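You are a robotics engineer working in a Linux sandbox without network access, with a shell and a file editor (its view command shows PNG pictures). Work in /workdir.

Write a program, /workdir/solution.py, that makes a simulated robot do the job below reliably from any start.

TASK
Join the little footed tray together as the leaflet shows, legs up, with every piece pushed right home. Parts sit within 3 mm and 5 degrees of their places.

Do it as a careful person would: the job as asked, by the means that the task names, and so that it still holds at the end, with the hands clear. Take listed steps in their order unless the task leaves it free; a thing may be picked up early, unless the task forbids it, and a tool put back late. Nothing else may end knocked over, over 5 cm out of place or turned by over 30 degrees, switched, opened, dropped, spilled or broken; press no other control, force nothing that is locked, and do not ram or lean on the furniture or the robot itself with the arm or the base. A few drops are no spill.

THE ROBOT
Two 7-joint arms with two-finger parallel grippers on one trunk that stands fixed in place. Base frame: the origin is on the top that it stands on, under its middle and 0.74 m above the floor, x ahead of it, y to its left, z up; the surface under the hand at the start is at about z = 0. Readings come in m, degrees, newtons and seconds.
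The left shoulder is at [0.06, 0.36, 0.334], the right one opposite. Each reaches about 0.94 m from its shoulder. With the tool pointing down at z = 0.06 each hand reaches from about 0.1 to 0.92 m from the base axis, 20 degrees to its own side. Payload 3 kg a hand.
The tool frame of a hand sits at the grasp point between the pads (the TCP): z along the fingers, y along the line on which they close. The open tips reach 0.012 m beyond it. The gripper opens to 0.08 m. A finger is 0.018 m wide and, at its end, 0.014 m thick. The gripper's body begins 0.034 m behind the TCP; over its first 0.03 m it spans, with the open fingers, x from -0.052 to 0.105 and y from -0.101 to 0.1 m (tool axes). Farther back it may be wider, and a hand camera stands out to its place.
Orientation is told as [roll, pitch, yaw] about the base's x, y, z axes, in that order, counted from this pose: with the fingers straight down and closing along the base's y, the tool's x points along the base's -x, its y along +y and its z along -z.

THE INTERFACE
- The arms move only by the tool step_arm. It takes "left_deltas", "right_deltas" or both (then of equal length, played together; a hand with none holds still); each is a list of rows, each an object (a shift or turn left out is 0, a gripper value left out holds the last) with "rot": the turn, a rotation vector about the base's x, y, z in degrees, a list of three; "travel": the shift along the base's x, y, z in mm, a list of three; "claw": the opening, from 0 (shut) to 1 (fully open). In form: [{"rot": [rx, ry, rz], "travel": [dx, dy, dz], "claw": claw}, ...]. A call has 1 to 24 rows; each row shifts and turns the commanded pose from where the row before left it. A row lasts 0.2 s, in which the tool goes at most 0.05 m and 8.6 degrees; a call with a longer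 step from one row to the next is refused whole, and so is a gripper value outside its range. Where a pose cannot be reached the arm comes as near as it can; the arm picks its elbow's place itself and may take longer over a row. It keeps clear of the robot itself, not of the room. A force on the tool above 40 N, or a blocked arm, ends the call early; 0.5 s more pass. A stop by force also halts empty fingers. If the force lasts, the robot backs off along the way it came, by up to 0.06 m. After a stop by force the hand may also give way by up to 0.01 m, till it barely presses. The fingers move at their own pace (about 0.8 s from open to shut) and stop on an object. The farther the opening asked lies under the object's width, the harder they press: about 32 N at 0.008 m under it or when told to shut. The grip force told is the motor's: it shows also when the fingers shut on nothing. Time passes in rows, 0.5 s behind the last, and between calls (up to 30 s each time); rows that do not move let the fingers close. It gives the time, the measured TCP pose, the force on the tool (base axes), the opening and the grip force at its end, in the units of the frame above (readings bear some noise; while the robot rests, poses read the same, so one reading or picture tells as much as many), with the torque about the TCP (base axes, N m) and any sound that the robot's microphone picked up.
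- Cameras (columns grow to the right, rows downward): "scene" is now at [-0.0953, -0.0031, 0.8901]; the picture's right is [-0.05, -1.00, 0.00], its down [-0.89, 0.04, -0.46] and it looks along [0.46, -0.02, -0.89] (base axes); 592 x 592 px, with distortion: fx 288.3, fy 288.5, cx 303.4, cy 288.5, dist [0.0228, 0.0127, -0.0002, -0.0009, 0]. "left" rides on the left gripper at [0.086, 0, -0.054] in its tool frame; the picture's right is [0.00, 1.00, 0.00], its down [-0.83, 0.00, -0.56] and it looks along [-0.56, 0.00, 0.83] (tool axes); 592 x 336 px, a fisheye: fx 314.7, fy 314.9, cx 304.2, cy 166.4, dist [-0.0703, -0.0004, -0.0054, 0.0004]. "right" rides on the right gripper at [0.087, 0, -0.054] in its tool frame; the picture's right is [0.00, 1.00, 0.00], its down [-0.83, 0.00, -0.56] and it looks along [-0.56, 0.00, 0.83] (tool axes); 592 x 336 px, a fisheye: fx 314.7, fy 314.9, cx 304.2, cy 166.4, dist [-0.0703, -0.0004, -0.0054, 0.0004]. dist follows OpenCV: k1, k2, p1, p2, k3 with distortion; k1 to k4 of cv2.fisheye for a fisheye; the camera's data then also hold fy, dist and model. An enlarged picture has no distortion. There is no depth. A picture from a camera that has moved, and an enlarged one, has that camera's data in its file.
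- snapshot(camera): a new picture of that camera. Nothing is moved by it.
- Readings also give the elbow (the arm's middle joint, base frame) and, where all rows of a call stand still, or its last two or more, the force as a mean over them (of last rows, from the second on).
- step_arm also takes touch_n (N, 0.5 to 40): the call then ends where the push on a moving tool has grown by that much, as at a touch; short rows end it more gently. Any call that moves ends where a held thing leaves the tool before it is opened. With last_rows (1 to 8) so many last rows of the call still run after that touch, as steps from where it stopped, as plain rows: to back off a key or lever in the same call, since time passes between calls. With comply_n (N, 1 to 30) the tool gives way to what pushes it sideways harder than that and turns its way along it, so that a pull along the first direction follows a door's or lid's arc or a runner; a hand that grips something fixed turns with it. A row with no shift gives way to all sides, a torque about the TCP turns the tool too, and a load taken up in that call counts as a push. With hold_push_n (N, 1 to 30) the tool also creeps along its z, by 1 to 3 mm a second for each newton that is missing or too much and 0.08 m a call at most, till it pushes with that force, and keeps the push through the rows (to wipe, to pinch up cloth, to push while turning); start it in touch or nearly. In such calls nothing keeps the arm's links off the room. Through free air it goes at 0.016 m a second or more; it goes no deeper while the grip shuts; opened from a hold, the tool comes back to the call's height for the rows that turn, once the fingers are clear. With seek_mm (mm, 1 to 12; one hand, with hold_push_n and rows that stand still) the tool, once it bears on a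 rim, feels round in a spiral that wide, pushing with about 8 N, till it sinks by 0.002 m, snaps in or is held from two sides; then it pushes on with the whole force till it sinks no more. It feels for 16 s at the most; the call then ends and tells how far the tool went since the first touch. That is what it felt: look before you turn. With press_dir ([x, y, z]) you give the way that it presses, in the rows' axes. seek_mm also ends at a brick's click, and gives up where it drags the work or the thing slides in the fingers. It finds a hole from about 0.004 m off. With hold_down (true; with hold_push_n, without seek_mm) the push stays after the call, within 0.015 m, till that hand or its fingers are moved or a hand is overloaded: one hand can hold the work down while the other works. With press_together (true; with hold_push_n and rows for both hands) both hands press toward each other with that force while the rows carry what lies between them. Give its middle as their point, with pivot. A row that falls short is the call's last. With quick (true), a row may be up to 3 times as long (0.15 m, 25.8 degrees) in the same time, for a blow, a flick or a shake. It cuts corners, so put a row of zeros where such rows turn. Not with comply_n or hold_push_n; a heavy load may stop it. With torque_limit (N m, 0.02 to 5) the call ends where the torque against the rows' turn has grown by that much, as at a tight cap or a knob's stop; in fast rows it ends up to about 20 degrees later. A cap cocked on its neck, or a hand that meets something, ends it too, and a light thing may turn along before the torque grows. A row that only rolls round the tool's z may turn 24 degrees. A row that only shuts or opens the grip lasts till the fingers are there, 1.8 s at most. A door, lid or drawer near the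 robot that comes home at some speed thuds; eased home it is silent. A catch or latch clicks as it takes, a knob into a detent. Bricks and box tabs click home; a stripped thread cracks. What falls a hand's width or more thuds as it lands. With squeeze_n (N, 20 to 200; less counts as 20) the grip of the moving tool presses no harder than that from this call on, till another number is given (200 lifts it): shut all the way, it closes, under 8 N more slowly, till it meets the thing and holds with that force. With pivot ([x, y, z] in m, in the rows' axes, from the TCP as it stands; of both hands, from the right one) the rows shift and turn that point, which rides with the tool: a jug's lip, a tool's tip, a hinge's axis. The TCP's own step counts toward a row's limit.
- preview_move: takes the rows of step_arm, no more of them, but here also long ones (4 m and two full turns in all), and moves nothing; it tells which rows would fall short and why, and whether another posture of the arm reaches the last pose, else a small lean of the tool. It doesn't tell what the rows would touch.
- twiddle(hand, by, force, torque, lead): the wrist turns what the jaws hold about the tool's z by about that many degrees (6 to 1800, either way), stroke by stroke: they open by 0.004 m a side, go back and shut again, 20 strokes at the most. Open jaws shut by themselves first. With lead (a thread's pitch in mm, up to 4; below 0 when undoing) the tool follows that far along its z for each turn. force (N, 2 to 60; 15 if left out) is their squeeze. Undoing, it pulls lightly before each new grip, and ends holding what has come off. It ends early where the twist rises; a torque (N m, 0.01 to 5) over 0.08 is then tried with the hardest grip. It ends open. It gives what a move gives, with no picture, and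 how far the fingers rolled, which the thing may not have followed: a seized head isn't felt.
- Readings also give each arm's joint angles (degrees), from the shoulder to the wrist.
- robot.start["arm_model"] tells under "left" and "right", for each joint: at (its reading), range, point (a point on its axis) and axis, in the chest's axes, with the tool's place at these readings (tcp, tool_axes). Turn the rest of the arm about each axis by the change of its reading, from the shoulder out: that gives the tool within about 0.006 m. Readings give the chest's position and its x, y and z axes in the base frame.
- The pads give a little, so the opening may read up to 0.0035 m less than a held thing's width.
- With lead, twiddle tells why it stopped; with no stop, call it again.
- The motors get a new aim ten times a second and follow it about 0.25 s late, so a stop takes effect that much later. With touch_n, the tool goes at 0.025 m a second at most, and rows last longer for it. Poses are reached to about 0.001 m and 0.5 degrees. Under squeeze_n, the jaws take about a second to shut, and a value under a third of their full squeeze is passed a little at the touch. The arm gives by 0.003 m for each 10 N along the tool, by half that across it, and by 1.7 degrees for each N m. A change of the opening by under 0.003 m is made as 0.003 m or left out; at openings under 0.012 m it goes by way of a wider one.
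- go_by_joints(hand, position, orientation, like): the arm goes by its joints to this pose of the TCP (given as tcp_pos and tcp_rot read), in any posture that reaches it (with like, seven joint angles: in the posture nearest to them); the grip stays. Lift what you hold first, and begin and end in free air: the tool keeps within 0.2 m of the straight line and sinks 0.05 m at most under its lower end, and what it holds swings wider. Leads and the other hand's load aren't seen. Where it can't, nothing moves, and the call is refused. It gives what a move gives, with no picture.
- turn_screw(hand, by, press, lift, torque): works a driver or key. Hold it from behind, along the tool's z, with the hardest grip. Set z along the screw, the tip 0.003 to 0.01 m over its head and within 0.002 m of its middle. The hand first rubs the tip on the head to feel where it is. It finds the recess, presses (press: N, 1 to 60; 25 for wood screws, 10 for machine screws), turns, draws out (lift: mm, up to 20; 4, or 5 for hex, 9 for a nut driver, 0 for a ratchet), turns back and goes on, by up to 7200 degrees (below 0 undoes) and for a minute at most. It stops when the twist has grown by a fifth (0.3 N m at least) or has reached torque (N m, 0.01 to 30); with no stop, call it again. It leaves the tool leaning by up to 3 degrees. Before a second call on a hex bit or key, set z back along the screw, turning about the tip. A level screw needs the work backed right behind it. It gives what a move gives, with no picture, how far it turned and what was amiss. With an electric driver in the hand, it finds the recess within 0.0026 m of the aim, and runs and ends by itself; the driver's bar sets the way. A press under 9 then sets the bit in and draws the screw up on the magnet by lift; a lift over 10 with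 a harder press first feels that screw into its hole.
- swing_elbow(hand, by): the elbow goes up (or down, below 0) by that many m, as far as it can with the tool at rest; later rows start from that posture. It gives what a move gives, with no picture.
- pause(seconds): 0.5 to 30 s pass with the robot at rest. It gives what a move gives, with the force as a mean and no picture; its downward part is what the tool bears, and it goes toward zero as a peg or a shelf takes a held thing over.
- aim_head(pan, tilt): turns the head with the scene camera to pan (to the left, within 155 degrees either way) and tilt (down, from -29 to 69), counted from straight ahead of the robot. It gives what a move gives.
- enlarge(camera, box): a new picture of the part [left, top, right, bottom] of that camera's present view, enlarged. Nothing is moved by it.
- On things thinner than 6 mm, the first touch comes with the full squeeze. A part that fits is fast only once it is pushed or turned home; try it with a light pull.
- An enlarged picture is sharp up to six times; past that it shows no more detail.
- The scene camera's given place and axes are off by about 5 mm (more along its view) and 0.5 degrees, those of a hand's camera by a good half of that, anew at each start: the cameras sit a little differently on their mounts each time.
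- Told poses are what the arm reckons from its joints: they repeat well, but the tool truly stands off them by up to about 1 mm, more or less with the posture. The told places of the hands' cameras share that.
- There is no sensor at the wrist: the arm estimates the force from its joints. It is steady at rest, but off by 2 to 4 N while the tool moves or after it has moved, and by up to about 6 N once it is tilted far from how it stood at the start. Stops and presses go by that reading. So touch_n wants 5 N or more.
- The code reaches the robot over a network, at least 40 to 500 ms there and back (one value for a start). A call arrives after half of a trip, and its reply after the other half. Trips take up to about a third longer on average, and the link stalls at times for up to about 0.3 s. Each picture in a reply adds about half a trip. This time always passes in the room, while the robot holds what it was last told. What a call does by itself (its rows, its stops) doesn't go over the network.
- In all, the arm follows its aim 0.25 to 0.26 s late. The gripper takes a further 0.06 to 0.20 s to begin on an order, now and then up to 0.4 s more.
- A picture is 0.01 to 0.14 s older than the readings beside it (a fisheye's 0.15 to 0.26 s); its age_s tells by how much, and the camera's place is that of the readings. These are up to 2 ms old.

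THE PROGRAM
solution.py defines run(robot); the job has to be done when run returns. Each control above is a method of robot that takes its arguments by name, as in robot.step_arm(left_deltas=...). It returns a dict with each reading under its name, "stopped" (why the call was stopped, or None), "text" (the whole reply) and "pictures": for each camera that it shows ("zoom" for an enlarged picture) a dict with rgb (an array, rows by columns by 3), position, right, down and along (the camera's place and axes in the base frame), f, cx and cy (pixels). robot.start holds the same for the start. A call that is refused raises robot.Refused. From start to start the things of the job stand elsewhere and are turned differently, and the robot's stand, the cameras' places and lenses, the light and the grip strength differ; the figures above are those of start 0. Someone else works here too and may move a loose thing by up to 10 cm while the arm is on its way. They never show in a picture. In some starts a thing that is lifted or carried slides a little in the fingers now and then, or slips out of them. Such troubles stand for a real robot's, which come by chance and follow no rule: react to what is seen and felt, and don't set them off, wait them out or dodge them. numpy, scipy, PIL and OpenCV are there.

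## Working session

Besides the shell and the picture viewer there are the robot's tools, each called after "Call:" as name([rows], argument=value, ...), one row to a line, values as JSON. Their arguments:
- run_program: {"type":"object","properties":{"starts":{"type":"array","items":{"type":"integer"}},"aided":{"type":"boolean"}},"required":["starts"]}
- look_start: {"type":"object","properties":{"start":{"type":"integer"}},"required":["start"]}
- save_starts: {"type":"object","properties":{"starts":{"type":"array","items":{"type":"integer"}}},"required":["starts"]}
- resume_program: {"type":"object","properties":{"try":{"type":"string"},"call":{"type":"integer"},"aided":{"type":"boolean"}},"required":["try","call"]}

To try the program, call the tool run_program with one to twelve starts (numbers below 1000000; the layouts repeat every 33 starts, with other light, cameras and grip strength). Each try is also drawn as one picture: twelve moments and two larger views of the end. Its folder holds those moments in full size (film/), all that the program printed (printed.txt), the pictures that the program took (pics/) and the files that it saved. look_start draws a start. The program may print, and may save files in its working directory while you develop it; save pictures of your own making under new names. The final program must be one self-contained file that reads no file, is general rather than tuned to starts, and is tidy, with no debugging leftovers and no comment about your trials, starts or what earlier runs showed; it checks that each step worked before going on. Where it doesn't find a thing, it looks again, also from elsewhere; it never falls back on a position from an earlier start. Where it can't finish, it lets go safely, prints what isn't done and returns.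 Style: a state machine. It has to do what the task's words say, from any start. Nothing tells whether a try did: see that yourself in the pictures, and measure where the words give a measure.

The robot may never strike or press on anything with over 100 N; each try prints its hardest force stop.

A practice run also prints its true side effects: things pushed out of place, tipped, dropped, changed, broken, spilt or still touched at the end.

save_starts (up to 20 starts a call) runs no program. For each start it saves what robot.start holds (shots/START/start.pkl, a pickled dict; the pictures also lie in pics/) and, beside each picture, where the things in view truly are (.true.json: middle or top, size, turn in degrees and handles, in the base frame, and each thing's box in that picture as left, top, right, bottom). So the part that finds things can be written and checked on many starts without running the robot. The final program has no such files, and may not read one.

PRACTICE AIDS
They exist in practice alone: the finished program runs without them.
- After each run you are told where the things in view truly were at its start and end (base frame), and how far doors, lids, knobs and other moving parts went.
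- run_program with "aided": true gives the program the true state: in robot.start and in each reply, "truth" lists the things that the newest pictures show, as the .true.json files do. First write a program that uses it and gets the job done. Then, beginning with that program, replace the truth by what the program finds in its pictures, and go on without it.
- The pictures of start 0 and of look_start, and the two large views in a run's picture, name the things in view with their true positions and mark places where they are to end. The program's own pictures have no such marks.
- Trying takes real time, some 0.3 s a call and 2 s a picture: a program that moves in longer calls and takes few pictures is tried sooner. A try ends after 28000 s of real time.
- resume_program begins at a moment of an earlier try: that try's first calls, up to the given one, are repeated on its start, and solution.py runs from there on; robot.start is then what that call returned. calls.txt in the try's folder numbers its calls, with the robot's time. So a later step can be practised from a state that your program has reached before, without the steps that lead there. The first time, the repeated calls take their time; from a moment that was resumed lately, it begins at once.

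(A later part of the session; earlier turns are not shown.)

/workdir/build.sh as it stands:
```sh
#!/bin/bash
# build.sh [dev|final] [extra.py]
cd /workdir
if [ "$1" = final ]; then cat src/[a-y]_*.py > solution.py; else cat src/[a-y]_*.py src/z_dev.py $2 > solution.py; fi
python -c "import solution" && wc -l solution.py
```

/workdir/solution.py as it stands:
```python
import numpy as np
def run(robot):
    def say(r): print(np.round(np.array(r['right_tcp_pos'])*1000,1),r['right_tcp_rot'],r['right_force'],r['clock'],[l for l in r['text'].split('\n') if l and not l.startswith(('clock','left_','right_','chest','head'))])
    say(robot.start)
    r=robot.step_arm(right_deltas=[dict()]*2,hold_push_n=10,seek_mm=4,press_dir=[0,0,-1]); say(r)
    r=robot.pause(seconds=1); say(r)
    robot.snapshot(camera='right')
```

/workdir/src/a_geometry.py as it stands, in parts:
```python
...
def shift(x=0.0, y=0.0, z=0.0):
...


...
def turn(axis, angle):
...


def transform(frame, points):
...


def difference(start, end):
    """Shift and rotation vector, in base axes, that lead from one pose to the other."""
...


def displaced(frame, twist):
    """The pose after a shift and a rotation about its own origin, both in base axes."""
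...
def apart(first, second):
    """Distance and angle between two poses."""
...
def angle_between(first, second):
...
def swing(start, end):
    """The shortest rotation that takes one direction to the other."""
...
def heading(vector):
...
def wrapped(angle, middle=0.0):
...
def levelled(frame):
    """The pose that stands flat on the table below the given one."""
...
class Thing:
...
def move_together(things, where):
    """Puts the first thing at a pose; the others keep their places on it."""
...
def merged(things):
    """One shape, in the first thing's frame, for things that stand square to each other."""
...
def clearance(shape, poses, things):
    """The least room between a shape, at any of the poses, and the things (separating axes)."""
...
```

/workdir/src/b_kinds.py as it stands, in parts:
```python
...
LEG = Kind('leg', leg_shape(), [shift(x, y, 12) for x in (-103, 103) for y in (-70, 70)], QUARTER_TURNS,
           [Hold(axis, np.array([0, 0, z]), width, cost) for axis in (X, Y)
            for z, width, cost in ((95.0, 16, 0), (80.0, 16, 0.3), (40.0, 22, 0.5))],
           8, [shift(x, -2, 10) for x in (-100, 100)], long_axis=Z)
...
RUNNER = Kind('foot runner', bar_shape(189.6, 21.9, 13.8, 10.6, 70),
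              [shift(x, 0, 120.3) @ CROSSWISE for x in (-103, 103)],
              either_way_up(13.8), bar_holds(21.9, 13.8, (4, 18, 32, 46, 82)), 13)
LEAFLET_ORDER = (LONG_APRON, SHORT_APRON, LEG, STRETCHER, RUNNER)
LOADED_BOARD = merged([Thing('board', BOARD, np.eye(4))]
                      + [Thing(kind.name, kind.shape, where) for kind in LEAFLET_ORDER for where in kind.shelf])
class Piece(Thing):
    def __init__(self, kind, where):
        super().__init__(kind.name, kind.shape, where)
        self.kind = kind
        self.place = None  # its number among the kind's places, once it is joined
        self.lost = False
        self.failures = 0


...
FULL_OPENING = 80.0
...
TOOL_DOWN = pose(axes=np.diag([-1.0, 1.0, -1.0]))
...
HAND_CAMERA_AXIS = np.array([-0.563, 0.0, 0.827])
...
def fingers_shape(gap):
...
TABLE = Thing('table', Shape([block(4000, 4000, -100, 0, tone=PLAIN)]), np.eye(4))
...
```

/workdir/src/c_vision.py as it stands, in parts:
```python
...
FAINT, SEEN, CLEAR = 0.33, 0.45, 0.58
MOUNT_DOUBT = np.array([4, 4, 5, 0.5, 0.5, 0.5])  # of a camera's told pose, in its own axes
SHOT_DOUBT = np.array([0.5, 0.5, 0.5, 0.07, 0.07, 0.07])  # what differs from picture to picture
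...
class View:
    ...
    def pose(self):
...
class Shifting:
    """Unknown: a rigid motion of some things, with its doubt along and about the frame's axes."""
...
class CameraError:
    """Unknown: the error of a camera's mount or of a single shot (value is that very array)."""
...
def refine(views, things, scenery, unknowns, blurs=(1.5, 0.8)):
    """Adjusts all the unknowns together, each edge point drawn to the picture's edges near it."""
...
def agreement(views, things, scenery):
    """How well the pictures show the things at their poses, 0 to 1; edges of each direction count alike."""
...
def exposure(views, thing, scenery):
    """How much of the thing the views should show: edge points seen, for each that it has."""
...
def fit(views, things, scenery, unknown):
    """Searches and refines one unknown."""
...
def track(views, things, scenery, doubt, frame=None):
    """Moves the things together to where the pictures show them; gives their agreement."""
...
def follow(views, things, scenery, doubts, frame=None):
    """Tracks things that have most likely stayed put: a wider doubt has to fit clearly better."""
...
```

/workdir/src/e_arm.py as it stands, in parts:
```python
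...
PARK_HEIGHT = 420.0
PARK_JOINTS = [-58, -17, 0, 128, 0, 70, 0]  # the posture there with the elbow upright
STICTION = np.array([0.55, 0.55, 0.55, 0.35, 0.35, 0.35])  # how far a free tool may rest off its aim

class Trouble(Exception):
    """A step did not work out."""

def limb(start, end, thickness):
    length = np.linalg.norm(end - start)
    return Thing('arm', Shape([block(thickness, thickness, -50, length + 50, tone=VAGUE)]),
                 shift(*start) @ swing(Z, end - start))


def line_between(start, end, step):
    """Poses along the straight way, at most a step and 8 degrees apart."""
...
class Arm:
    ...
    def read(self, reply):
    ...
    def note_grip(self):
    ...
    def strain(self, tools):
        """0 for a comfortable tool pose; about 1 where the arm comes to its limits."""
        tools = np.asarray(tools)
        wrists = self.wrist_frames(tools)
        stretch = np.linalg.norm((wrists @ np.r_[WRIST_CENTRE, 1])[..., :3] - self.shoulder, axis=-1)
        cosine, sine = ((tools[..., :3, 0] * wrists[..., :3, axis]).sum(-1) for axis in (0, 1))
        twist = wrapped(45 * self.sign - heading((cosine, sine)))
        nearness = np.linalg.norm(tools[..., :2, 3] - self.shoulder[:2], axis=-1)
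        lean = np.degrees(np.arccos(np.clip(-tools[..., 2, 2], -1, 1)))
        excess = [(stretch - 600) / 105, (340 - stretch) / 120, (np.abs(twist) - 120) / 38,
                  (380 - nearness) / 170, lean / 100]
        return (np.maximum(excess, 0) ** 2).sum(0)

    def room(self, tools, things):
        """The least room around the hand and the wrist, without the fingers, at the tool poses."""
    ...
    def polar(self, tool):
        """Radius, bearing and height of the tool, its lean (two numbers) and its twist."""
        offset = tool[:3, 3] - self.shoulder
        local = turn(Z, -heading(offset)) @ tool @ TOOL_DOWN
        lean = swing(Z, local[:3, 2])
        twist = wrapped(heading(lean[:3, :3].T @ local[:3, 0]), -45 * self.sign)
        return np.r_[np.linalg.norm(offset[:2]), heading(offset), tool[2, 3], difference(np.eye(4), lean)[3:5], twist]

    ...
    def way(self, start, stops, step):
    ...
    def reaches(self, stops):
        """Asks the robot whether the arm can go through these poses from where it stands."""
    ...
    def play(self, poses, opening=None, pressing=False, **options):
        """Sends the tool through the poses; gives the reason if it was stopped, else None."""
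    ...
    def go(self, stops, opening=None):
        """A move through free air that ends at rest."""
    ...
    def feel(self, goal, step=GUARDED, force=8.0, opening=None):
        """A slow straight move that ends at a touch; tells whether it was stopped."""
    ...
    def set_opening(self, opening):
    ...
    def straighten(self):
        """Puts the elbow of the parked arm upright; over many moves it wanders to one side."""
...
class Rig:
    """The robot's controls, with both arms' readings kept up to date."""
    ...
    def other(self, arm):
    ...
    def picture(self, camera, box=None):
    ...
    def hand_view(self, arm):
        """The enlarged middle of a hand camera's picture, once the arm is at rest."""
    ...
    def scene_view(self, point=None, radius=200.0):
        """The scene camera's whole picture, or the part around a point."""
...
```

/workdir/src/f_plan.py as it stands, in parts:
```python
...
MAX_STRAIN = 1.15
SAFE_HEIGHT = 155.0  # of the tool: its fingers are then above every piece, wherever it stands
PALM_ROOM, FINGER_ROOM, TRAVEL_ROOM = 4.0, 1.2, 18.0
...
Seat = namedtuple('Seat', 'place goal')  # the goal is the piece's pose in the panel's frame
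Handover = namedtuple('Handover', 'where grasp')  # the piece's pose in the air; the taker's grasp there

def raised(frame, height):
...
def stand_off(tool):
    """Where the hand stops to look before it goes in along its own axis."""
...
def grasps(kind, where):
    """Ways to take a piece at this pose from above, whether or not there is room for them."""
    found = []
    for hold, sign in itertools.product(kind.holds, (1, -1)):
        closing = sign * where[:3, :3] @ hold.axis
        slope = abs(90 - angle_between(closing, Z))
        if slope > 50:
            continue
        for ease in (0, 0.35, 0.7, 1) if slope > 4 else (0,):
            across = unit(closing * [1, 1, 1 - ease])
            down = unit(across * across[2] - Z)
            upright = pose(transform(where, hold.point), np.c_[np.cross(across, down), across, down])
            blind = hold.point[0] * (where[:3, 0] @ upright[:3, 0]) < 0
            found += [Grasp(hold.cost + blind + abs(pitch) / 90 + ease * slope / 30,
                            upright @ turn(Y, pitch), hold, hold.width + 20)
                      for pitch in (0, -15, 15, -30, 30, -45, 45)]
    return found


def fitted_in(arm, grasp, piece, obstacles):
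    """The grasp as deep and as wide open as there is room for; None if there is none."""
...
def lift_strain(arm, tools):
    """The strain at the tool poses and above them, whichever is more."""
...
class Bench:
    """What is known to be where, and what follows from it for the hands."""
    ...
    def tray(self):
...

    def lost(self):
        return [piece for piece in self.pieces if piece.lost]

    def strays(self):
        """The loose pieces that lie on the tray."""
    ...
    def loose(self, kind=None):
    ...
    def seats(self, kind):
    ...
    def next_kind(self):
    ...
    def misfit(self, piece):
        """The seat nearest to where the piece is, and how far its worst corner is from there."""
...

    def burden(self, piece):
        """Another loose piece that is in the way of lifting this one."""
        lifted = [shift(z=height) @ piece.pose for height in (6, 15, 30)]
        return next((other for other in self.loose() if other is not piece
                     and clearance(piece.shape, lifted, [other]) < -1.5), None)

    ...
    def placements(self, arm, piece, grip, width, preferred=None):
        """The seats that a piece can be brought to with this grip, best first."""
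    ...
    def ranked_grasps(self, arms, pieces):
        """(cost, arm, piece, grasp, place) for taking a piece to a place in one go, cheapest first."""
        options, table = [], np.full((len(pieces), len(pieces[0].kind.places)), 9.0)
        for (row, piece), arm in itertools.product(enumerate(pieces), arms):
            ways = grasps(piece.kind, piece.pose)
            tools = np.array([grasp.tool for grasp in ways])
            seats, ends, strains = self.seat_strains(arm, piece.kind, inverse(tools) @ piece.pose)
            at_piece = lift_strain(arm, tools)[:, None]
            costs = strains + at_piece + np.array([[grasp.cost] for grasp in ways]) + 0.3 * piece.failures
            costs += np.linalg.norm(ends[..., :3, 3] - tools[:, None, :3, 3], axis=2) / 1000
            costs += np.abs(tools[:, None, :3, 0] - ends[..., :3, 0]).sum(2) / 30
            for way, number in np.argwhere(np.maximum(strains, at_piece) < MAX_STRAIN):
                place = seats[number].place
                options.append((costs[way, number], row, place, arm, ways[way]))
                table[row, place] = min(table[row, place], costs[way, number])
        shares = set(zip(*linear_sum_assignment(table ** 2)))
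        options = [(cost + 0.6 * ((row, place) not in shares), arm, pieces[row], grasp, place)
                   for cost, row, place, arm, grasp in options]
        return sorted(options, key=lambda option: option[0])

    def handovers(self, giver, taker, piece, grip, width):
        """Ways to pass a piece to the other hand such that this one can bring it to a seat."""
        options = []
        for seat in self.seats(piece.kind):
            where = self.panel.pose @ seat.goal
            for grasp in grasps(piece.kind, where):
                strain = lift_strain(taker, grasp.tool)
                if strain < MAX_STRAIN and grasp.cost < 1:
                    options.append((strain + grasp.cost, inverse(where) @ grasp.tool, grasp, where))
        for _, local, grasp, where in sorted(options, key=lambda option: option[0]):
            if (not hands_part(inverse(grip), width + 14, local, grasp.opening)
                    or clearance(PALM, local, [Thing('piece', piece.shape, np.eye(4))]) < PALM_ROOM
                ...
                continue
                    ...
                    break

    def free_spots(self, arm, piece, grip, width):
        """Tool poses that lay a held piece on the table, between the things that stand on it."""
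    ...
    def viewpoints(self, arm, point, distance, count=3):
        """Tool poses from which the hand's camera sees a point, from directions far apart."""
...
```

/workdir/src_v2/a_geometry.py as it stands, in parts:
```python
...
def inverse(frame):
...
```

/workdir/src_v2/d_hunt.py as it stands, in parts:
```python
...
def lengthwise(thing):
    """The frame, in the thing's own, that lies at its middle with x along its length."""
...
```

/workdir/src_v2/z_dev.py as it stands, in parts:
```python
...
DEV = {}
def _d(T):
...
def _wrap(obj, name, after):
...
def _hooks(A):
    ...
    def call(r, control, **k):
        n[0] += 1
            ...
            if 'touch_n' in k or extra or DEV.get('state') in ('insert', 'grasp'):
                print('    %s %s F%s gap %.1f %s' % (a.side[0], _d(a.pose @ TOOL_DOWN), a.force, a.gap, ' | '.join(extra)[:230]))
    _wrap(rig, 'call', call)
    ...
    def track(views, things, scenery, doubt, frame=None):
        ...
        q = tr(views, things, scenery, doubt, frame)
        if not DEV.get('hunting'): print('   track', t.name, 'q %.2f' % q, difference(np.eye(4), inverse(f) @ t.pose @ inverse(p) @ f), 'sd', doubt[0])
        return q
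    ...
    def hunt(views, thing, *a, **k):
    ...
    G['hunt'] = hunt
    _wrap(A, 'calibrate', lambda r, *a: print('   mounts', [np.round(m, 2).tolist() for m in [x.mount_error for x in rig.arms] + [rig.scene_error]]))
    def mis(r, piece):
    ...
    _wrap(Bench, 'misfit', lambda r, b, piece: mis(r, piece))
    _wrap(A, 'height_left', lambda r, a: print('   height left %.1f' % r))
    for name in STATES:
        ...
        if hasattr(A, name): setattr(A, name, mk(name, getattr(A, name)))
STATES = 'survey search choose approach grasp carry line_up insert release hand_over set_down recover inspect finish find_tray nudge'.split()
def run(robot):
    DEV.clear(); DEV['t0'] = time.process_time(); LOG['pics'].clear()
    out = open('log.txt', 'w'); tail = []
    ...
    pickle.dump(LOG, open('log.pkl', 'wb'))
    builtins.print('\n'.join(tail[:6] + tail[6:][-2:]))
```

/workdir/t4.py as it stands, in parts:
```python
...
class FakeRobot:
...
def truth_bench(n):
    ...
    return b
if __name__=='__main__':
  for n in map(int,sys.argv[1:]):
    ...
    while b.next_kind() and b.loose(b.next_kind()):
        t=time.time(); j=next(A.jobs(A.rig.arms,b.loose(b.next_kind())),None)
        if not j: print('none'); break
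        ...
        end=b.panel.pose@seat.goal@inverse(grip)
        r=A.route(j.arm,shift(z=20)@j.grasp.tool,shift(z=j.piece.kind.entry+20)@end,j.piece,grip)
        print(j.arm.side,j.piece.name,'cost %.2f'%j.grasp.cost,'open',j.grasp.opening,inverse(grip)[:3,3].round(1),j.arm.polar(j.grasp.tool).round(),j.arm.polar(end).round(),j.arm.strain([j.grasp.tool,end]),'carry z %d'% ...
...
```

```bash
cd /workdir && cat > src/g_states.py <<'E'


# ---------------------------------------------------------------------------------------------
# The job, as a state machine: each state does one step, checks it and returns the next state
# ---------------------------------------------------------------------------------------------

MAX_SETBACKS = 40
# How far the tray, a lying piece (x along it) and a held piece (tool axes) may be off: most
# likely, and after a small push or slide.
TRAY_DOUBTS = np.array([[0.8, 0.8, 0.6, 0.12, 0.12, 0.25], [5, 5, 1.5, 0.3, 0.3, 2.5]])
PIECE_DOUBTS = np.array([[0.8, 0.8, 0.7, 0.15, 0.1, 0.1], LOOSE_DOUBT])
GRIP_DOUBTS = np.array([[0.5, 0.4, 0.5, 0.1, 0.1, 0.1], [5, 0.5, 5, 0.5, 5, 0.5]])
# Where to aim, try after try, when a piece lands beside its joint: along and across the camera's view.
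PROBES = ((0, 0), (1.3, 0), (-1.3, 0), (0, 0), (0, 1.3), (0, -1.3), (2.8, 0), (-2.8, 0),
          (1.5, 1.8), (-1.5, -1.8), (1.5, -1.8), (-1.5, 1.8))
AHEAD = np.array([500.0, 0.0, 0.0])
SPOTS = [np.array([x, y, 20.0]) for x in (330, 620) for y in (-560, -280, 0, 280, 560)]

Job = namedtuple('Job', 'arm piece grasp place')


class Assembler:
    def __init__(self, robot):
        self.rig, self.bench = Rig(robot), Bench()
        self.job = self.seat = self.focus = self.leads = None
        self.setbacks = self.looks = self.misses = 0

    def run(self):
        state = self.survey
        while state:
            try:
                state = state()
            except Trouble as trouble:
                print(f'Setback: {trouble}.')
                self.setbacks += 1
                state = self.recover if self.setbacks < MAX_SETBACKS else self.finish

    # Getting about.

    def route(self, arm, start, goal):
        """Stops on the lowest clear way from one tool pose to another."""
        load = arm.held
        obstacles = [thing for thing in self.bench.obstacles(load) if thing is not TABLE]
        for height in np.arange(0 if load else SAFE_HEIGHT, PARK_HEIGHT + 60, 20):
            stops = [raised(start, height), raised(goal, height)]
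            tools = np.array(stops[:1] + arm.way(stops[0], stops[1:], 30))
            if ((not load or clearance(load.shape, tools @ arm.grip, obstacles + [TABLE]) > TRAVEL_ROOM)
                    and clearance(fingers_shape(60), tools, obstacles) > TRAVEL_ROOM
                    and arm.room(tools, obstacles) > TRAVEL_ROOM):
                break
        else:
            stops = [raised(start, 330), raised(goal, 330)]
        stops = [stop for before, stop in zip([start] + stops, stops + [goal]) if apart(before, stop).max() > 0.01]
        return stops or [goal]

    def travel(self, arm, goal, opening=None):
        arm.go(self.route(arm, arm.aim, goal), opening)

    def park(self, *arms):
        for arm in arms:
            if not arm.held and not arm.parked:
                self.travel(arm, arm.home, FULL_OPENING)
                if arm.swivel > 15:
                    arm.straighten()

    def can_go(self, arm, *stops):
        """Gets the other hand out of the way and tells whether this one reaches the stops."""
        self.park(self.rig.other(arm))
        return arm.reaches(self.route(arm, arm.aim, stops[0]) + list(stops[1:]))

    # Looking.

    def look_around(self, point, distance=420.0, count=3, arm=None):
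        """Views of a point from several directions, by the hand that gets round it best."""
        arms = sorted(self.rig.arms, key=lambda a: abs(np.linalg.norm((point - a.shoulder)[:2]) - 480))
        views = []
        for arm in [arm] if arm else arms:
            self.park(*[arm] * (arm.swivel > MAX_SWIVEL))
            for tool in self.bench.viewpoints(arm, point, distance, count):
                if self.can_go(arm, tool):
                    self.travel(arm, tool, FULL_OPENING)
                    views.append(self.rig.hand_view(arm))
            if views:
                break
        return views

    def find(self, name, shape, likely):
        """Hunts for a standing thing with the head's camera, and then spot by spot with the hands'."""
        def views():
            self.park(*self.rig.arms)
            yield self.rig.scene_view(likely, 450)
            yield self.rig.scene_view()
            for spot in sorted(SPOTS, key=lambda spot: np.linalg.norm(spot - likely)):
                yield from self.look_around(spot, 460, 1)

        thing = Thing(name, shape, np.eye(4))
        for view in views():
            if hunt([view], thing, self.bench.things(), likely, 750) > (SEEN if self.setbacks else CLEAR):
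                return thing
        raise Trouble(f'a {name} is not found')

    def tray_view(self):
        """The head camera's close view of the tray, aligned to it."""
        view = self.rig.scene_view(self.bench.panel.middle + 70 * Z, 190)
        error = CameraError(view.shot_error, (1.5, 1.5, 1.5, 0.02, 0.02, 0.1))
        refine([view], self.bench.tray(), self.bench.things(), [error], (2.5, 1.5, 0.8))
        return view

    def locate(self, views, things, doubts, frame=None):
        """Follows things; if the fit is not clear, hunts around for a better one. Tells whether they are seen."""
        first = things[0]
        quality = follow(views, things, self.bench.things(), doubts, frame)
        if quality < CLEAR:
            rival = Piece(first.kind, first.pose) if isinstance(first, Piece) else Thing('', merged(things), first.pose)
            if hunt(views, rival, self.bench.things(*things), first.middle, 160) > max(SEEN, quality + 0.08):
                move_together(things, rival.pose)
                return True
        return quality > FAINT

    def locate_standing(self, views, things):
        move_together(things, levelled(things[0].pose))
        return self.locate(views, things, TRAY_DOUBTS)

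    def locate_piece(self, views, piece):
        return self.locate(views, [piece], PIECE_DOUBTS, piece.pose @ lengthwise(piece))

    def locate_held(self, views, arm, doubts):
        """Measures how the piece sits in the fingers, where it may have slid or swung."""
        piece = arm.held
        quality = follow(views, [piece], self.bench.things(), doubts, arm.pose)
        if quality < CLEAR:
            needed = max(SEEN, quality + 0.08)
            for pitch, sink in itertools.product((0, -15, 15, -30, 30, -50, 50, -75, 75), (0, 12)):
                rival = Piece(piece.kind, shift(z=-sink) @ arm.pose @ turn(Y, pitch) @ arm.grip)
                rival_quality = track(views, [rival], self.bench.things(piece), 1.5 * doubts[-1], arm.pose)
                if rival_quality > needed:
                    piece.pose, quality, needed = rival.pose, rival_quality, rival_quality
        arm.note_grip()
        return quality > FAINT

    def review(self, views, centre):
        """Checks each thing that the views show well, and hunts around the centre for lost pieces."""
        bench = self.bench
        stocks = [stock for stock in map(bench.stocked, bench.boards) if len(stock) > 1]
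        for things in [bench.tray()] + stocks:
            if exposure(views, things[0], bench.things()) > 0.7:
                self.locate_standing(views, things)
        for piece in bench.pieces:
            if not piece.lost and exposure(views, piece, bench.things()) > 0.6:
                piece.lost = not self.locate_piece(views, piece)
                bench.book(piece)
        for piece in sorted(bench.lost(), key=lambda piece: -np.ptp(piece.shape.corners, axis=0).max()):
            rival = Piece(piece.kind, piece.pose)
            if hunt(views, rival, bench.things(), centre, 260) > SEEN:
                piece.pose, piece.lost = rival.pose, False
                bench.book(piece)

    def leads_to(self, piece):
        """Spots where a lost piece may lie: what the head's camera suggests, then all of the table."""
        spots = sorted(SPOTS, key=lambda spot: np.linalg.norm(spot - piece.middle))
        for spot in [piece.middle * [1, 1, 0]] + spots:
            self.park(*self.rig.arms)
            rival = Piece(piece.kind, piece.pose)
            if hunt([self.rig.scene_view(spot, 220)], rival, self.bench.things(), spot, 260) > SEEN:
                yield rival.middle
        yield from spots

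    # The states: finding out where things are.

    def survey(self):
        """Finds the leaflet's stand, the panel and the two boards."""
        rig, bench = self.rig, self.bench
        for arm in rig.arms:
            arm.go([raised(arm.aim, PARK_HEIGHT), arm.home], FULL_OPENING)
        leaflet = Thing('leaflet', LEAFLET, np.eye(4))
        for point in (None, 0.4 * AHEAD):
            if not bench.leaflet and hunt([rig.scene_view(point, 400)], leaflet, [], 0.6 * AHEAD, 750) > SEEN:
                bench.leaflet = leaflet
        bench.panel = self.find('panel', PANEL, AHEAD)
        bench.boards.append(self.find('board', LOADED_BOARD, bench.panel.middle))
        bench.boards.append(self.find('board', LOADED_BOARD, 2 * bench.panel.middle - bench.boards[0].middle))
        return self.calibrate

    def calibrate(self):
        """Adjusts the cameras' mounts and the standing things to views from all cameras, and finds the pieces."""
        rig, bench = self.rig, self.bench
        self.park(*rig.arms)
        whole, views = rig.scene_view(), [rig.scene_view(bench.panel.middle, 480)]
        centres = [transform(board.pose, np.array([0, 35, 10])) for board in bench.boards]
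        looks = [self.look_around(centre) for centre in centres]
        views += sum(looks, [])
        for arm in rig.arms:
            if not any(view.mount_error is arm.mount_error for view in views):
                views += self.look_around(bench.panel.middle, arm=arm)
        things = [bench.panel] + bench.boards
        adjust(views, things, bench.things(), [rig.scene_error] + [arm.mount_error for arm in rig.arms])
        if min(agreement(views, [thing], bench.things()) for thing in things) < FAINT:
            raise Trouble('the pictures do not agree')
        if bench.leaflet:
            track([whole], [bench.leaflet], bench.things(), STANDING_DOUBT)
        for board in bench.boards:
            board.shape = BOARD
            bench.pieces += [Piece(kind, board.pose @ where) for kind in LEAFLET_ORDER for where in kind.shelf]
        for board, look, centre in zip(bench.boards, looks, centres):
            bench.pieces.append(Piece(RUNNER, board.pose @ RUNNER_REST, lost=True))
            self.review(look, centre)
        return self.choose

    def search(self):
        """Looks closely at the spot in doubt."""
        centre = self.focus * [1, 1, 0] + 20 * Z
        self.review(self.look_around(centre), centre)
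        return self.choose

    def sweep(self):
        """Follows the next lead to a lost piece."""
        self.focus = next(self.leads, None)
        return self.finish if self.focus is None else self.search

    # The states: taking a piece.

    def choose(self):
        """Picks the next piece in the leaflet's order, and the hand and the grasp for it."""
        bench, arms = self.bench, self.rig.arms
        kind = bench.next_kind()
        if kind is None:
            return self.inspect
        for piece in bench.lost(kind):
            self.leads = self.leads or self.leads_to(piece)
            return self.sweep
        self.leads = None
        self.park(*[arm for arm in arms if arm.swivel > MAX_SWIVEL])
        pieces = bench.strays()[:1] or bench.loose(kind)
        for job in bench.jobs(arms, pieces):
            if self.can_go(job.arm, stand_off(job.grasp.tool), job.grasp.tool):
                self.job = job
                return self.approach
        self.focus = pieces[0].middle
        raise Trouble(f'no hand can take a {pieces[0].name}')

    def approach(self):
        """Stops short of the piece and looks where exactly it is."""
        arm, piece, grasp, _ = self.job
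        self.focus, expected = piece.middle, piece.pose
        piece.failures += 1
        self.travel(arm, stand_off(grasp.tool), FULL_OPENING)
        piece.lost = not self.locate_piece([self.rig.hand_view(arm)], piece)
        if piece.lost or (apart(expected @ lengthwise(piece), piece.pose @ lengthwise(piece)) > (2.5, 4)).any():
            self.focus = piece.middle
            raise Trouble(f'the {piece.name} is not where it was')
        self.job = self.job._replace(grasp=grasp._replace(tool=piece.pose @ inverse(expected) @ grasp.tool))
        return self.grasp

    def grasp(self):
        """Takes the piece and lifts it; one that already sits in its joint is only pressed home."""
        arm, piece, grasp, _ = self.job
        arm.go([stand_off(grasp.tool)], grasp.opening)
        self.close_on(arm, piece, grasp)
        self.looks = self.misses = 0
        self.seat = self.bench.engaged(piece)
        if self.seat and piece.failures % 2 == 0:
            return self.press
        if arm.feel(shift(z=20) @ arm.aim, force=12):
            raise Trouble(f'the {piece.name} does not come up')
        return self.carry

    def close_on(self, arm, piece, grasp):
        """Goes in from the stand-off and shuts the fingers, which square the piece up between them."""
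        if arm.feel(grasp.tool) and apart(arm.pose, grasp.tool)[0] > 3:
            raise Trouble(f'the fingers met something on the way to the {piece.name}')
        arm.set_opening(0)
        if not -3.5 < arm.gap - grasp.hold.width < 6:
            arm.set_opening(grasp.opening)
            raise Trouble(f'the fingers missed the {piece.name}')
        arm.held, arm.hold = piece, grasp.hold
        arm.note_grip()
        point, axis = transform(arm.grip, grasp.hold.point), arm.grip[:3, :3] @ grasp.hold.axis
        aligned = axis * [0, 1, 1] if arm.askew else np.sign(axis[1]) * Y
        arm.grip = shift(*point * [1, 0, 1]) @ swing(axis, aligned) @ shift(*-point) @ arm.grip
        piece.pose = arm.pose @ arm.grip

    def let_go(self, arm):
        arm.held = None
        arm.set_opening(arm.gap + 14)
        arm.feel(arm.aim @ shift(z=-35), force=15)
        arm.go([arm.aim @ shift(z=-45)], FULL_OPENING)

    # The states: joining a piece.

    def hover_pose(self, height):
        """The tool's pose that holds the piece that high above its seat."""
        return self.bench.panel.pose @ shift(z=height) @ self.seat.goal @ inverse(self.job.arm.grip)

    def height_left(self):
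        middle = self.job.piece.shape.middle
        return (self.job.piece.middle - transform(self.bench.panel.pose @ self.seat.goal, middle))[2]

    def carry(self):
        """Brings the held piece over a seat, or to whatever detour it needs."""
        arm, piece, _, place = self.job
        if piece.kind is not self.bench.next_kind() or self.looks > len(PROBES) + 4:
            return self.set_down
        for self.seat in itertools.islice(self.bench.placements(arm, piece, arm.grip, arm.gap, place), 4):
            hover = raised(self.hover_pose(piece.kind.entry + 20), SAFE_HEIGHT)
            if not arm.askew and self.can_go(arm, hover, self.hover_pose(0)):
                self.job = self.job._replace(place=self.seat.place)
                self.travel(arm, hover)
                return self.line_up
        return self.hand_over

    def line_up(self):
        """Measures the held piece and the tray in one picture."""
        arm, piece = self.job.arm, self.job.piece
        self.focus, before = self.bench.panel.middle, self.hover_pose(0)
        self.looks += 1
        views = [self.rig.hand_view(arm)]
        if not self.locate_standing(views, self.bench.tray()):
            raise Trouble('the tray is not where it was')
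        if not self.locate_held(views + [self.tray_view()], arm, GRIP_DOUBTS):
            self.looks += 4
            raise Trouble(f'the {piece.name} is not in the fingers as it was')
        return self.carry if (apart(before, self.hover_pose(0)) > (4, 2.5)).any() else self.insert

    def insert(self):
        """Lowers the piece into its joint by feel."""
        arm, kind = self.job.arm, self.job.piece.kind
        along, across = PROBES[self.misses % len(PROBES)]
        probe = shift(*turn(Z, heading(arm.pose[:3, :3] @ HAND_CAMERA_AXIS))[:3, :3] @ (along, across, 0))
        lined_up, home = probe @ self.hover_pose(kind.entry + 3), probe @ self.hover_pose(-1.5)
        # A leg comes down a little outside its corner, to pass the aprons' ends.
        leeway = shift(*self.bench.panel.pose[:3, :3] @ (np.sign(self.seat.goal[:3, 3]) * [2.5, 2.5, 0] * (kind is LEG)))
        arm.go([leeway @ raised(lined_up, arm.aim[2, 3])])
        if not arm.feel(leeway @ lined_up):
            arm.go([lined_up])
            lag = difference(arm.pose, lined_up) * [1, 1, 0, 0, 0, 1]
            home = displaced(home, 0.5 * lag)
            if np.abs(lag).max() > 0.3:
                arm.go([raised(home, arm.aim[2, 3])])
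            arm.feel(home, step=2.0 if kind.entry < 20 else 3.0, force=7)
        return self.press if self.height_left() < kind.bite else self.withdraw

    def press(self):
        """Pushes the piece right home."""
        arm = self.job.arm
        if self.height_left() > 2.0:
            arm.feel(shift(z=-self.height_left() - 5) @ arm.aim, step=2.0, force=20)
        if self.height_left() > 2.5:
            return self.withdraw
        arm.play(line_between(arm.aim, shift(z=-3) @ arm.aim, 1.0), pressing=True)
        return self.release

    def withdraw(self):
        """Lifts a piece that did not go in, for another try."""
        arm, piece = self.job.arm, self.job.piece
        self.misses += 1
        arm.feel(shift(z=max(piece.kind.entry - self.height_left(), 0) + 8) @ arm.aim, force=15)
        if arm.empty:
            raise Trouble(f'the {piece.name} slipped out')
        return self.carry

    def release(self):
        """Lets go, backs off and looks whether the piece sits right home."""
        arm, piece = self.job.arm, self.job.piece
        arm.play(line_between(arm.aim, arm.pose, 2.0), pressing=True)
        self.let_go(arm)
        self.focus, piece.pose = self.bench.panel.middle, self.bench.panel.pose @ self.seat.goal
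        piece.place = self.seat.place
        views = [self.rig.hand_view(arm)]
        seen = self.locate_standing(views, self.bench.tray()) and self.locate_piece(views + [self.tray_view()], piece)
        self.bench.book(piece)
        if not seen or piece.place is None:
            raise Trouble(f'the {piece.name} does not look home')
        print(f'Joined a {piece.name}.')
        return self.choose

    # The states: detours and setbacks.

    def hand_over(self):
        """Passes the piece to the other hand, which takes it the way it has to go in."""
        giver, piece = self.job.arm, self.job.piece
        taker = self.rig.other(giver)
        ways = [] if giver.askew else self.bench.handovers(giver, taker, piece, giver.grip, giver.gap)
        for where, grasp in itertools.islice(ways, 6):
            waiting = grasp.tool @ shift(z=-90)
            if self.can_go(giver, where @ inverse(giver.grip)) and self.can_go(taker, waiting, grasp.tool):
                break
        else:
            return self.set_down
        self.looks += 3
        self.travel(giver, where @ inverse(giver.grip))
        self.travel(taker, waiting, FULL_OPENING)
        views = [self.rig.hand_view(giver), self.rig.hand_view(taker)]
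        if not self.locate_held(views, giver, GRIP_DOUBTS + [1, 1, 1, 3, 1, 1]):
            raise Trouble(f'the {piece.name} is not in the fingers as it was')
        grasp = grasp._replace(tool=piece.pose @ inverse(where) @ grasp.tool)
        taker.go([grasp.tool @ shift(z=-60)], grasp.opening)
        self.close_on(taker, piece, grasp)
        self.job = Job(taker, piece, grasp, None)
        self.let_go(giver)
        self.park(giver)
        return self.carry

    def set_down(self):
        """Lays the held piece on a free spot."""
        arm, piece = self.job.arm, self.job.piece
        for tool in itertools.islice(self.bench.free_spots(arm, piece, arm.grip, arm.gap), 5):
            if self.can_go(arm, shift(z=70) @ tool, tool):
                self.travel(arm, shift(z=70) @ tool)
                arm.feel(shift(z=-4) @ tool, step=4.0, force=6)
                self.let_go(arm)
                self.focus = piece.middle
                return self.search
        raise Trouble(f'there is no spot for the {piece.name}')

    def recover(self):
        """After a setback: backs the empty hands off, and looks again."""
        for arm in self.rig.arms:
            if arm.held and arm.empty:
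                self.focus, arm.held.lost, arm.held = arm.held.middle, True, None
            if not arm.held and arm.pose[2, 3] < 300:
                arm.feel(arm.aim @ shift(z=-50), force=20)
        if not self.bench.pieces:
            self.bench = Bench()
            return self.survey
        return self.step_aside if any(arm.held for arm in self.rig.arms) else self.search

    def step_aside(self):
        """Takes the held piece back over where it came from, so that the head's camera sees the tray."""
        arm = self.job.arm
        self.park(self.rig.other(arm))
        arm.feel(raised(arm.aim, SAFE_HEIGHT + 50), force=15)
        self.travel(arm, raised(self.job.grasp.tool, SAFE_HEIGHT + 50))
        self.locate_standing([self.rig.scene_view(self.bench.panel.middle, 300)], self.bench.tray())
        return self.carry

    def inspect(self):
        """Looks at the whole tray from three sides."""
        self.focus = self.bench.panel.middle
        self.review(self.look_around(self.focus + 50 * Z, 380), self.focus)
        return self.choose if self.bench.next_kind() else self.finish

    def finish(self):
        """Lays down what is still held, takes the hands away and reports."""
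        for arm in self.rig.arms:
            with suppress(Trouble):
                if arm.held:
                    self.set_down()
            with suppress(Trouble):
                self.park(arm)
        joined = Counter(piece.kind for piece in self.bench.pieces if piece.place is not None)
        missing = [f'{len(kind.places) - joined[kind]} x {kind.name}' for kind in LEAFLET_ORDER
                   if joined[kind] < len(kind.places)]
        print('Not joined: ' + ', '.join(missing) if missing else 'The tray is joined.')


def run(robot):
    Assembler(robot).run()
E
python - <<'E'
p='/workdir/src/b_kinds.py'; s=open(p).read()
s=s.replace('''    def __init__(self, kind, where):
        super().__init__(kind.name, kind.shape, where)
        self.kind = kind
        self.place = None  # its number among the kind's places, once it is joined
        self.lost = False
''','''    def __init__(self, kind, where, lost=False):
        super().__init__(kind.name, kind.shape, where)
        self.kind, self.lost = kind, lost
        self.place = None  # its number among the kind's places, once it is joined
''')
s=s.replace('''LOADED_BOARD = ''','''RUNNER_REST = shift(0, 116, 16)  # a runner may have rolled off it
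LOADED_BOARD = ''')
open(p,'w').write(s)

p='/workdir/src/c_vision.py'; s=open(p).read()
s+='''

def adjust(views, things, scenery, mounts):
    """Fits the cameras' mounts and the poses of some standing things to all the views together."""
    for thing in things:
        thing.pose = levelled(thing.pose)
    for view in views:
        fit([view], things, scenery, CameraError(view.shot_error, (9, 9, 6, 0.6, 0.6, 0.8)))
    unknowns = [CameraError(mount, MOUNT_DOUBT) for mount in mounts]
    unknowns += [CameraError(view.shot_error, SHOT_DOUBT) for view in views]
    unknowns += [Shifting([thing], (30, 30, 0.05, 0.02, 0.02, 5)) for thing in things]
    refine(views, things, scenery, unknowns, (3.0, 2.0, 1.2, 0.8))
'''
open(p,'w').write(s)

p='/workdir/src/e_arm.py'; s=open(p).read()
s=s.replace('''STICTION =''','''MAX_SWIVEL = 40.0
STICTION =''',1)
s=s.replace('''def limb(''','''def lean(tools):
    """How far the tools point away from straight down."""
    return np.degrees(np.arccos(np.clip(-tools[..., 2, 2], -1, 1)))


def limb(''')
s=s.replace('''        lean = np.degrees(np.arccos(np.clip(-tools[..., 2, 2], -1, 1)))
''','')
s=s.replace("(380 - nearness) / 170, lean / 100]","(380 - nearness) / 170, lean(tools) / 100]")
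s=s.replace('''        lean = swing(Z, local[:3, 2])
        twist = wrapped(heading(lean[:3, :3].T @ local[:3, 0]), -45 * self.sign)
        return np.r_[np.linalg.norm(offset[:2]), heading(offset), tool[2, 3], difference(np.eye(4), lean)[3:5], twist]''',
'''        tilt = swing(Z, local[:3, 2])
        twist = wrapped(heading(tilt[:3, :3].T @ local[:3, 0]), -45 * self.sign)
        return np.r_[np.linalg.norm(offset[:2]), heading(offset), tool[2, 3], difference(np.eye(4), tilt)[3:5], twist]''')
open(p,'w').write(s)

p='/workdir/src/f_plan.py'; s=open(p).read()
s=s.replace("abs(pitch) / 90 + ease","abs(pitch) / 150 + ease")
s=s.replace("for pitch in (0, -15, 15, -30, 30, -45, 45)]","for pitch in (0, -15, 15, -30, 30, -45, 45, -58, 58)]")
s=s.replace("costs += np.abs(tools[:, None, :3, 0] - ends[..., :3, 0]).sum(2) / 30","costs += np.abs(tools[:, None, :3, 0] - ends[..., :3, 0]).sum(2) / 30 + lean(ends) / 70")
s=s.replace("options.append((strain + grasp.cost, inverse(where) @ grasp.tool, grasp, where))",
"options.append((strain + grasp.cost + lean(grasp.tool) / 70, inverse(where) @ grasp.tool, grasp, where))")
s=s.replace('''Handover = namedtuple(''','''Job = namedtuple('Job', 'arm piece grasp place')
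Handover = namedtuple(''')
s=s.replace('''    def lost(self):
        return [piece for piece in self.pieces if piece.lost]
''','''    def lost(self, kind=None):
        return [piece for piece in self.pieces if piece.lost and kind in (None, piece.kind)]
''')
s=s.replace('''    def burden(self, piece):''','''    def book(self, piece):
        """Notes whether the piece is joined: that is, whether it sits right home in a place."""
        seat, errors = self.misfit(piece)
        piece.place = None
        if not piece.lost and np.linalg.norm(errors[:, :2], axis=1).max() < 3.0 and errors[:, 2].max() < 1.8:
            piece.place, piece.pose = seat.place, self.panel.pose @ seat.goal

    def engaged(self, piece):
        """The seat in whose joint the piece sticks, if any."""
        seat, errors = self.misfit(piece)
        if np.linalg.norm(errors[:, :2], axis=1).max() < 4.0 and errors[:, 2].max() < piece.kind.bite:
            return seat
        return None

    def burden(self, piece):''')
s=s.replace('''    def handovers(self''','''    def any_grasps(self, arms, pieces):
        """Jobs that only take one of the pieces up, easiest first."""
        options = [(lift_strain(arm, grasp.tool), arm, piece, grasp)
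                   for arm in arms for piece in pieces for grasp in grasps(piece.kind, piece.pose)]
        for strain, arm, piece, grasp in sorted(options, key=lambda option: option[0] + option[3].cost):
            grasp = strain < MAX_STRAIN and fitted_in(arm, grasp, piece, self.obstacles(piece))
            if grasp:
                yield Job(arm, piece, grasp, None)

    def jobs(self, arms, pieces):
        """Feasible ways to go on with one of the pieces: straight to its seat, else by a detour."""
        free, tested = [piece for piece in pieces if not self.burden(piece)], set()
        for _, arm, piece, grasp, place in self.ranked_grasps(arms, free) if free else []:
            if (arm, id(grasp)) not in tested:
                tested.add((arm, id(grasp)))
                grasp = fitted_in(arm, grasp, piece, self.obstacles(piece))
                if grasp and any(self.placements(arm, piece, inverse(grasp.tool) @ piece.pose, grasp.hold.width)):
                    yield Job(arm, piece, grasp, place)
        for job in itertools.islice(self.any_grasps(arms, free), 12):
            grip = inverse(job.grasp.tool) @ job.piece.pose
            if any(self.handovers(job.arm, arms[job.arm is arms[0]], job.piece, grip, job.grasp.hold.width)):
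                yield job
        yield from itertools.islice(self.any_grasps(arms, [self.burden(piece) or piece for piece in pieces]), 6)

    def handovers(self''')
open(p,'w').write(s)
p='/workdir/src/g_states.py'; s=open(p).read()
s=s.replace('''
Job = namedtuple('Job', 'arm piece grasp place')
''','')
open(p,'w').write(s)

p='/workdir/src/z_dev.py'; s=open(p).read()
s=s.replace("_wrap(A, 'calibrate', lambda r, *a: print('   mounts'","_wrap(A, 'calibrate', lambda r, *a: print('   mounts'")
s=s.replace("_wrap(A, 'height_left', lambda r, a: print('   height left %.1f' % r))","_wrap(A, 'insert', lambda r: print('   height left %.1f' % A.height_left()))")
s=s.replace("STATES = 'survey search","STATES = 'survey calibrate sweep press withdraw step_aside drag search")
s=s.replace("""print('    %s %s F%s gap %.1f %s' % (a.side[0], _d(a.pose @ TOOL_DOWN), a.force, a.gap, ' | '.join(extra)[:230]))""",
"""print('    %s %s F%s gap %.1f j%s %s' % (a.side[0], _d(a.pose @ TOOL_DOWN), np.array(r[a.side + '_force']), a.gap, np.array(r[a.side + '_joint angles'])[:3].round().astype(int), ' | '.join(extra)[:170]))
            for l in extra:
                if 'leant' in l or 'heard' in l: DEV['notes'].append('%.0f %s' % (r['clock'], l))
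        if control == 'go_by_joints': print('    straighten', k['hand'], r[k['hand'] + '_joint angles'], r['stopped'])""")
s=s.replace("DEV.clear(); DEV['t0']","DEV.clear(); DEV['notes'] = []; DEV['t0']")
s=s.replace("builtins.print('\\n'.join(tail[:6] + tail[6:][-2:]))","builtins.print('\\n'.join([t[:90] if t[0] == 'S' else t for t in tail[:4] + tail[4:][-2:]] + DEV['notes'][:3]))")
s=s.replace("print('   track', t.name, 'q %.2f' % q,","print('   track', t.name, len(things), 'q %.2f' % q,")
open(p,'w').write(s)
E
sed -i 's/A.jobs(A.rig.arms,/b.jobs(A.rig.arms,/; s/r=A.route(j.arm,shift(z=20)@j.grasp.tool,shift(z=j.piece.kind.entry+20)@end,j.piece,grip)/j.arm.held,j.arm.grip=j.piece,grip; r=A.route(j.arm,shift(z=20)@j.grasp.tool,shift(z=j.piece.kind.entry+20)@end); j.arm.held=None/' t4.py; ./build.sh; python t4.py 2 | cut -c1-170; python t11.py | head -4
```

```text
1865 solution.py
start 2
right long apron cost 0.00 open 28 [-14.  -0.  24.] [575.  10.  32.   0.   0.  82.] [638.  45.  36.   0.   0. -38.] [0. 0.] carry z 180 0.1s
left long apron cost 0.15 open 28 [36.  0. 24.] [553.  -1.  32.   0.   0. -83.] [602. -43.  36.   0.   0.  50.] [0. 0.] carry z 180 0.1s
left short apron cost 0.00 open 28 [ 2.  0. 24.] [614.  -3.  32.   0.   0. -81.] [656. -29.  36.   0.   0. -54.] [0. 0.] carry z 120 0.0s
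right short apron cost 0.00 open 28 [-2. -0. 24.] [633.  10.  32.   0.   0.  82.] [524.  45.  36.   0.   0.  52.] [0. 0.] carry z 180 0.1s
right leg cost 0.00 open 36 [ 0.  0. 95.] [551.  22. 105.   0.   0. -20.] [668.  30. 107.   0.   0.  67.] [0. 0.] carry z 180 0.1s
left leg cost 0.00 open 36 [-0. -0. 95.] [535. -16. 105.   0.   0. -68.] [454. -38. 107.   0.   0. -45.] [0. 0.] carry z 180 0.1s
left leg cost 0.00 open 36 [-0. -0. 95.] [496.   6. 105.   0.   0.   0.] [618. -24. 107.   0.   0.  31.] [0. 0.] carry z 180 0.1s
right leg cost 0.00 open 36 [-0. -0. 95.] [516.   1. 105.   0.   0.  91.] [484.  39. 107.   0.   0. -32.] [0. 0.] carry z 180 0.0s
right stretcher cost 0.00 open 46.7 [-40.   -0.    5.3] [462.   8.  22.   0.   0.  84.] [539.  35.  81.   0.   0. -28.] [0. 0.] carry z 160 0.1s
left stretcher cost 0.00 open 46.7 [40.   0.   5.2] [443.  -2.  22.   0.   0. -82.] [ 565.  -27.   81.    0.    0. -146.] [0. 0.] carry z 160 0.1s
right foot runner cost 0.00 open 41.9 [ 4.   0.  12.9] [716.  61.  21.   0.   0.  34.] [522.  45. 133.   0.   0.  52.] [0.12 0.  ] carry z 180 0.1s
right foot runner cost 0.00 open 41.9 [-4.  -0.   6.9] [408.  14.  23.   0.   0.  78.] [696.  35. 127.   0.   0.  62.] [0.   0.01] carry z 180 0.1s
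[410.9 268.1  11.2] rpy [155.23   0.11  94.53] [239.8 131.1  -0.1] rpy [ 0.09 -0.2  94.64] ['[ 570.4 -251.    -0. ] rpy [ 0.   -0.   92.32]', '[562.2 311.7  -0. ] rpy [ 0.01 -0.   95.5 ]', '[530.9  25.2  -0.8] rpy [  -0.01   -0.01 -172.7 ]']
left 101
(np.float64(4.4), (np.float64(7.0), 'leaflet'), (np.float64(4.4), 'leaflet'), 0.05, np.float64(12.0), np.float64(-46.0), [13.0, 7.0, -64.0])
(np.float64(0.2), (np.float64(0.2), 'foot runner'), (np.float64(6.4), 'foot runner'), 0.02, np.float64(12.0), np.float64(-82.0), [13.0, 8.0, -59.0])
```

```bash
cd /workdir && cat > tools/mc.py <<'E'
# mc.py first last : random drop poses -> which plan
import sys
src=open('/workdir/t4.py').read().split("if __name__")[0]; exec(src)
def rest(b,piece,xy,rng):
    ob=[t for t in b.obstacles(piece) if t is not TRUNK]; model=lengthwise(piece); yaw=rng.uniform(0,360)
    def at(z,r,p): return shift(xy[0],xy[1],z)@turn(Z,yaw)@turn(Y,p)@turn(X,r)@inverse(model)
    ob=[t for t in ob if t is TABLE or np.linalg.norm(t.middle[:2]-xy)<330]
    def height(r,p):
        z=175.0
        for _ in range(40):
            c=clearance(piece.shape,at(z,r,p),ob)
            if c<0.15: break
            z-=c
        return z
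    r=rng.choice([90,-90]) if 'apron' in piece.name else rng.choice([0,0,0,90]) ; p=0.0; z=height(r,p)
    if z<45 or rng.random()<1:
        for step in (16,8,8,4,4,2,1):
            for dr,dp in ((0,1),(0,-1),(2,0),(-2,0)):
                while abs(p+dp*step)<60:
                    z2=height(r+dr*step,p+dp*step)
                    if z2<z-0.05: z,r,p=z2,r+dr*step,p+dp*step
                    else: break
    return at(z,r,p)
def stage(n,k):
    A=Assembler(FakeRobot(n)); A.bench=b=truth_bench(n)
    for _ in range(k):
        kind=b.next_kind(); s=b.seats(kind)[0]; p=b.loose(kind)[0]; p.place=s.place; p.pose=b.panel.pose@s.goal
    return A,b
def classify(A,b,p):
    arms=A.rig.arms; j=next(b.jobs(arms,[p]),None)
    if not j: return 'NONE',j
    grip=inverse(j.grasp.tool)@j.piece.pose; w=j.grasp.hold.width
    if j.piece is p and any(b.placements(j.arm,p,grip,w)): return 'direct',j
    if j.piece is p and any(b.handovers(j.arm,arms[j.arm is arms[0]],p,grip,w)): return 'handover',j
    return ('setdown' if any(True for _ in b.free_spots(j.arm,j.piece,grip,w)) else 'NOSPOT'),j
def case(i):
    rng=np.random.default_rng(i); n=int(rng.choice([0,2,3,4,5,6,7,8,9,11,12,13,16,17,18,19,22,25,26,27]))
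    k=int(rng.integers(12)); A,b=stage(n,k); kind=b.next_kind(); p=b.loose(kind)[0]
    end=transform(b.panel.pose@b.seats(kind)[0].goal,p.shape.middle); xy=(p.middle+(end-p.middle)*rng.uniform(0,1))[:2]+rng.normal(0,35,2)
    return A,b,p,xy,rng,n,k
if __name__=='__main__':
  import os
  os.makedirs('/tmp/mc',exist_ok=True)
  for i in range(int(sys.argv[1]),int(sys.argv[2])):
    try: A,b,p,xy,rng,n,k=case(i)
    except Exception as e: continue
    f='/tmp/mc/%d.npy'%i
    if not os.path.exists(f): np.save(f,rest(b,p,xy,rng))
    p.pose=np.load(f); t=time.time()
    c,j=classify(A,b,p); L=p.pose@lengthwise(p)
    print(i,c,p.name.replace(' ','_'),'n',n,'k',k,'z %.0f slope %.0f'%(p.middle[2],90-angle_between(L[:3,0],Z)),'stray' if p in b.strays() else '-','%.1fs'%(time.time()-t),flush=True)
E
(OMP_NUM_THREADS=1 nice python tools/mc.py 0 150 > /tmp/mc1.txt 2>&1 &) ; sleep 45; cat /tmp/mc1.txt; echo "_MAX=10" > /tmp/x.py; ./build.sh dev /tmp/x.py
```

```text
0 direct leg n 25 k 7 z 18 slope 0 - 0.0s
1 direct leg n 11 k 6 z 45 slope 33 stray 0.1s
2 NOSPOT short_apron n 22 k 3 z 12 slope 0 - 1.3s
3 handover long_apron n 22 k 1 z 35 slope 14 - 0.6s
4 direct foot_runner n 18 k 11 z 25 slope 0 - 0.0s
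5 direct stretcher n 17 k 9 z 21 slope -4 stray 0.0s
6 direct leg n 9 k 6 z 47 slope 8 stray 0.1s
7 direct leg n 26 k 7 z 62 slope 0 stray 0.0s
8 handover short_apron n 18 k 3 z 39 slope -15 stray 0.3s
9 direct foot_runner n 9 k 10 z 43 slope -20 stray 0.0s
10 direct foot_runner n 19 k 11 z 13 slope -4 - 0.0s
11 direct long_apron n 3 k 1 z 77 slope -55 - 2.1s
12 handover short_apron n 16 k 3 z 47 slope 18 stray 1.1s
13 direct foot_runner n 25 k 10 z 85 slope 47 stray 1.1s
14 direct stretcher n 4 k 9 z 92 slope 48 stray 0.1s
15 handover stretcher n 26 k 8 z 27 slope -4 stray 8.9s
16 NONE leg n 12 k 6 z 25 slope -11 stray 4.7s
17 direct foot_runner n 18 k 10 z 20 slope 4 - 0.1s
18 handover leg n 25 k 4 z 50 slope -40 - 2.3s
19 direct leg n 13 k 5 z 54 slope -32 stray 0.2s
20 handover short_apron n 25 k 3 z 18 slope 4 - 1.3s
21 direct stretcher n 7 k 9 z 27 slope -10 - 0.1s
22 direct leg n 19 k 4 z 29 slope 12 - 0.1s
23 direct stretcher n 0 k 8 z 90 slope -32 stray 0.1s
25 handover long_apron n 12 k 1 z 58 slope -20 - 0.6s
26 direct leg n 25 k 5 z 124 slope -40 stray 0.0s
27 direct stretcher n 0 k 8 z 19 slope -4 - 2.1s
28 direct foot_runner n 17 k 10 z 119 slope 59 stray 0.2s
29 handover long_apron n 26 k 0 z 134 slope 0 - 0.3s
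30 handover short_apron n 3 k 2 z 24 slope 0 stray 0.5s
31 direct foot_runner n 12 k 10 z 20 slope -4 - 0.0s
32 direct long_apron n 25 k 1 z 87 slope -40 stray 1.1s
33 direct leg n 25 k 5 z 36 slope -23 stray 0.2s
34 handover long_apron n 2 k 0 z 24 slope 0 stray 0.4s
35 direct leg n 3 k 4 z 60 slope -5 stray 0.1s
37 direct stretcher n 4 k 8 z 86 slope 30 stray 0.1s
38 direct leg n 5 k 5 z 22 slope -15 stray 0.5s
39 direct leg n 27 k 6 z 26 slope 14 stray 0.5s
40 direct stretcher n 13 k 8 z 25 slope 0 stray 0.0s
41 direct foot_runner n 17 k 11 z 90 slope 32 stray 0.0s
42 direct stretcher n 2 k 9 z 21 slope -3 - 0.0s
43 direct leg n 12 k 7 z 33 slope 5 - 0.0s
44 handover long_apron n 17 k 1 z 58 slope -30 - 1.0s
45 handover leg n 26 k 6 z 31 slope 0 stray 0.8s
46 direct foot_runner n 12 k 10 z 23 slope 7 - 0.1s
47 direct stretcher n 2 k 8 z 34 slope -9 - 0.0s
1866 solution.py
```

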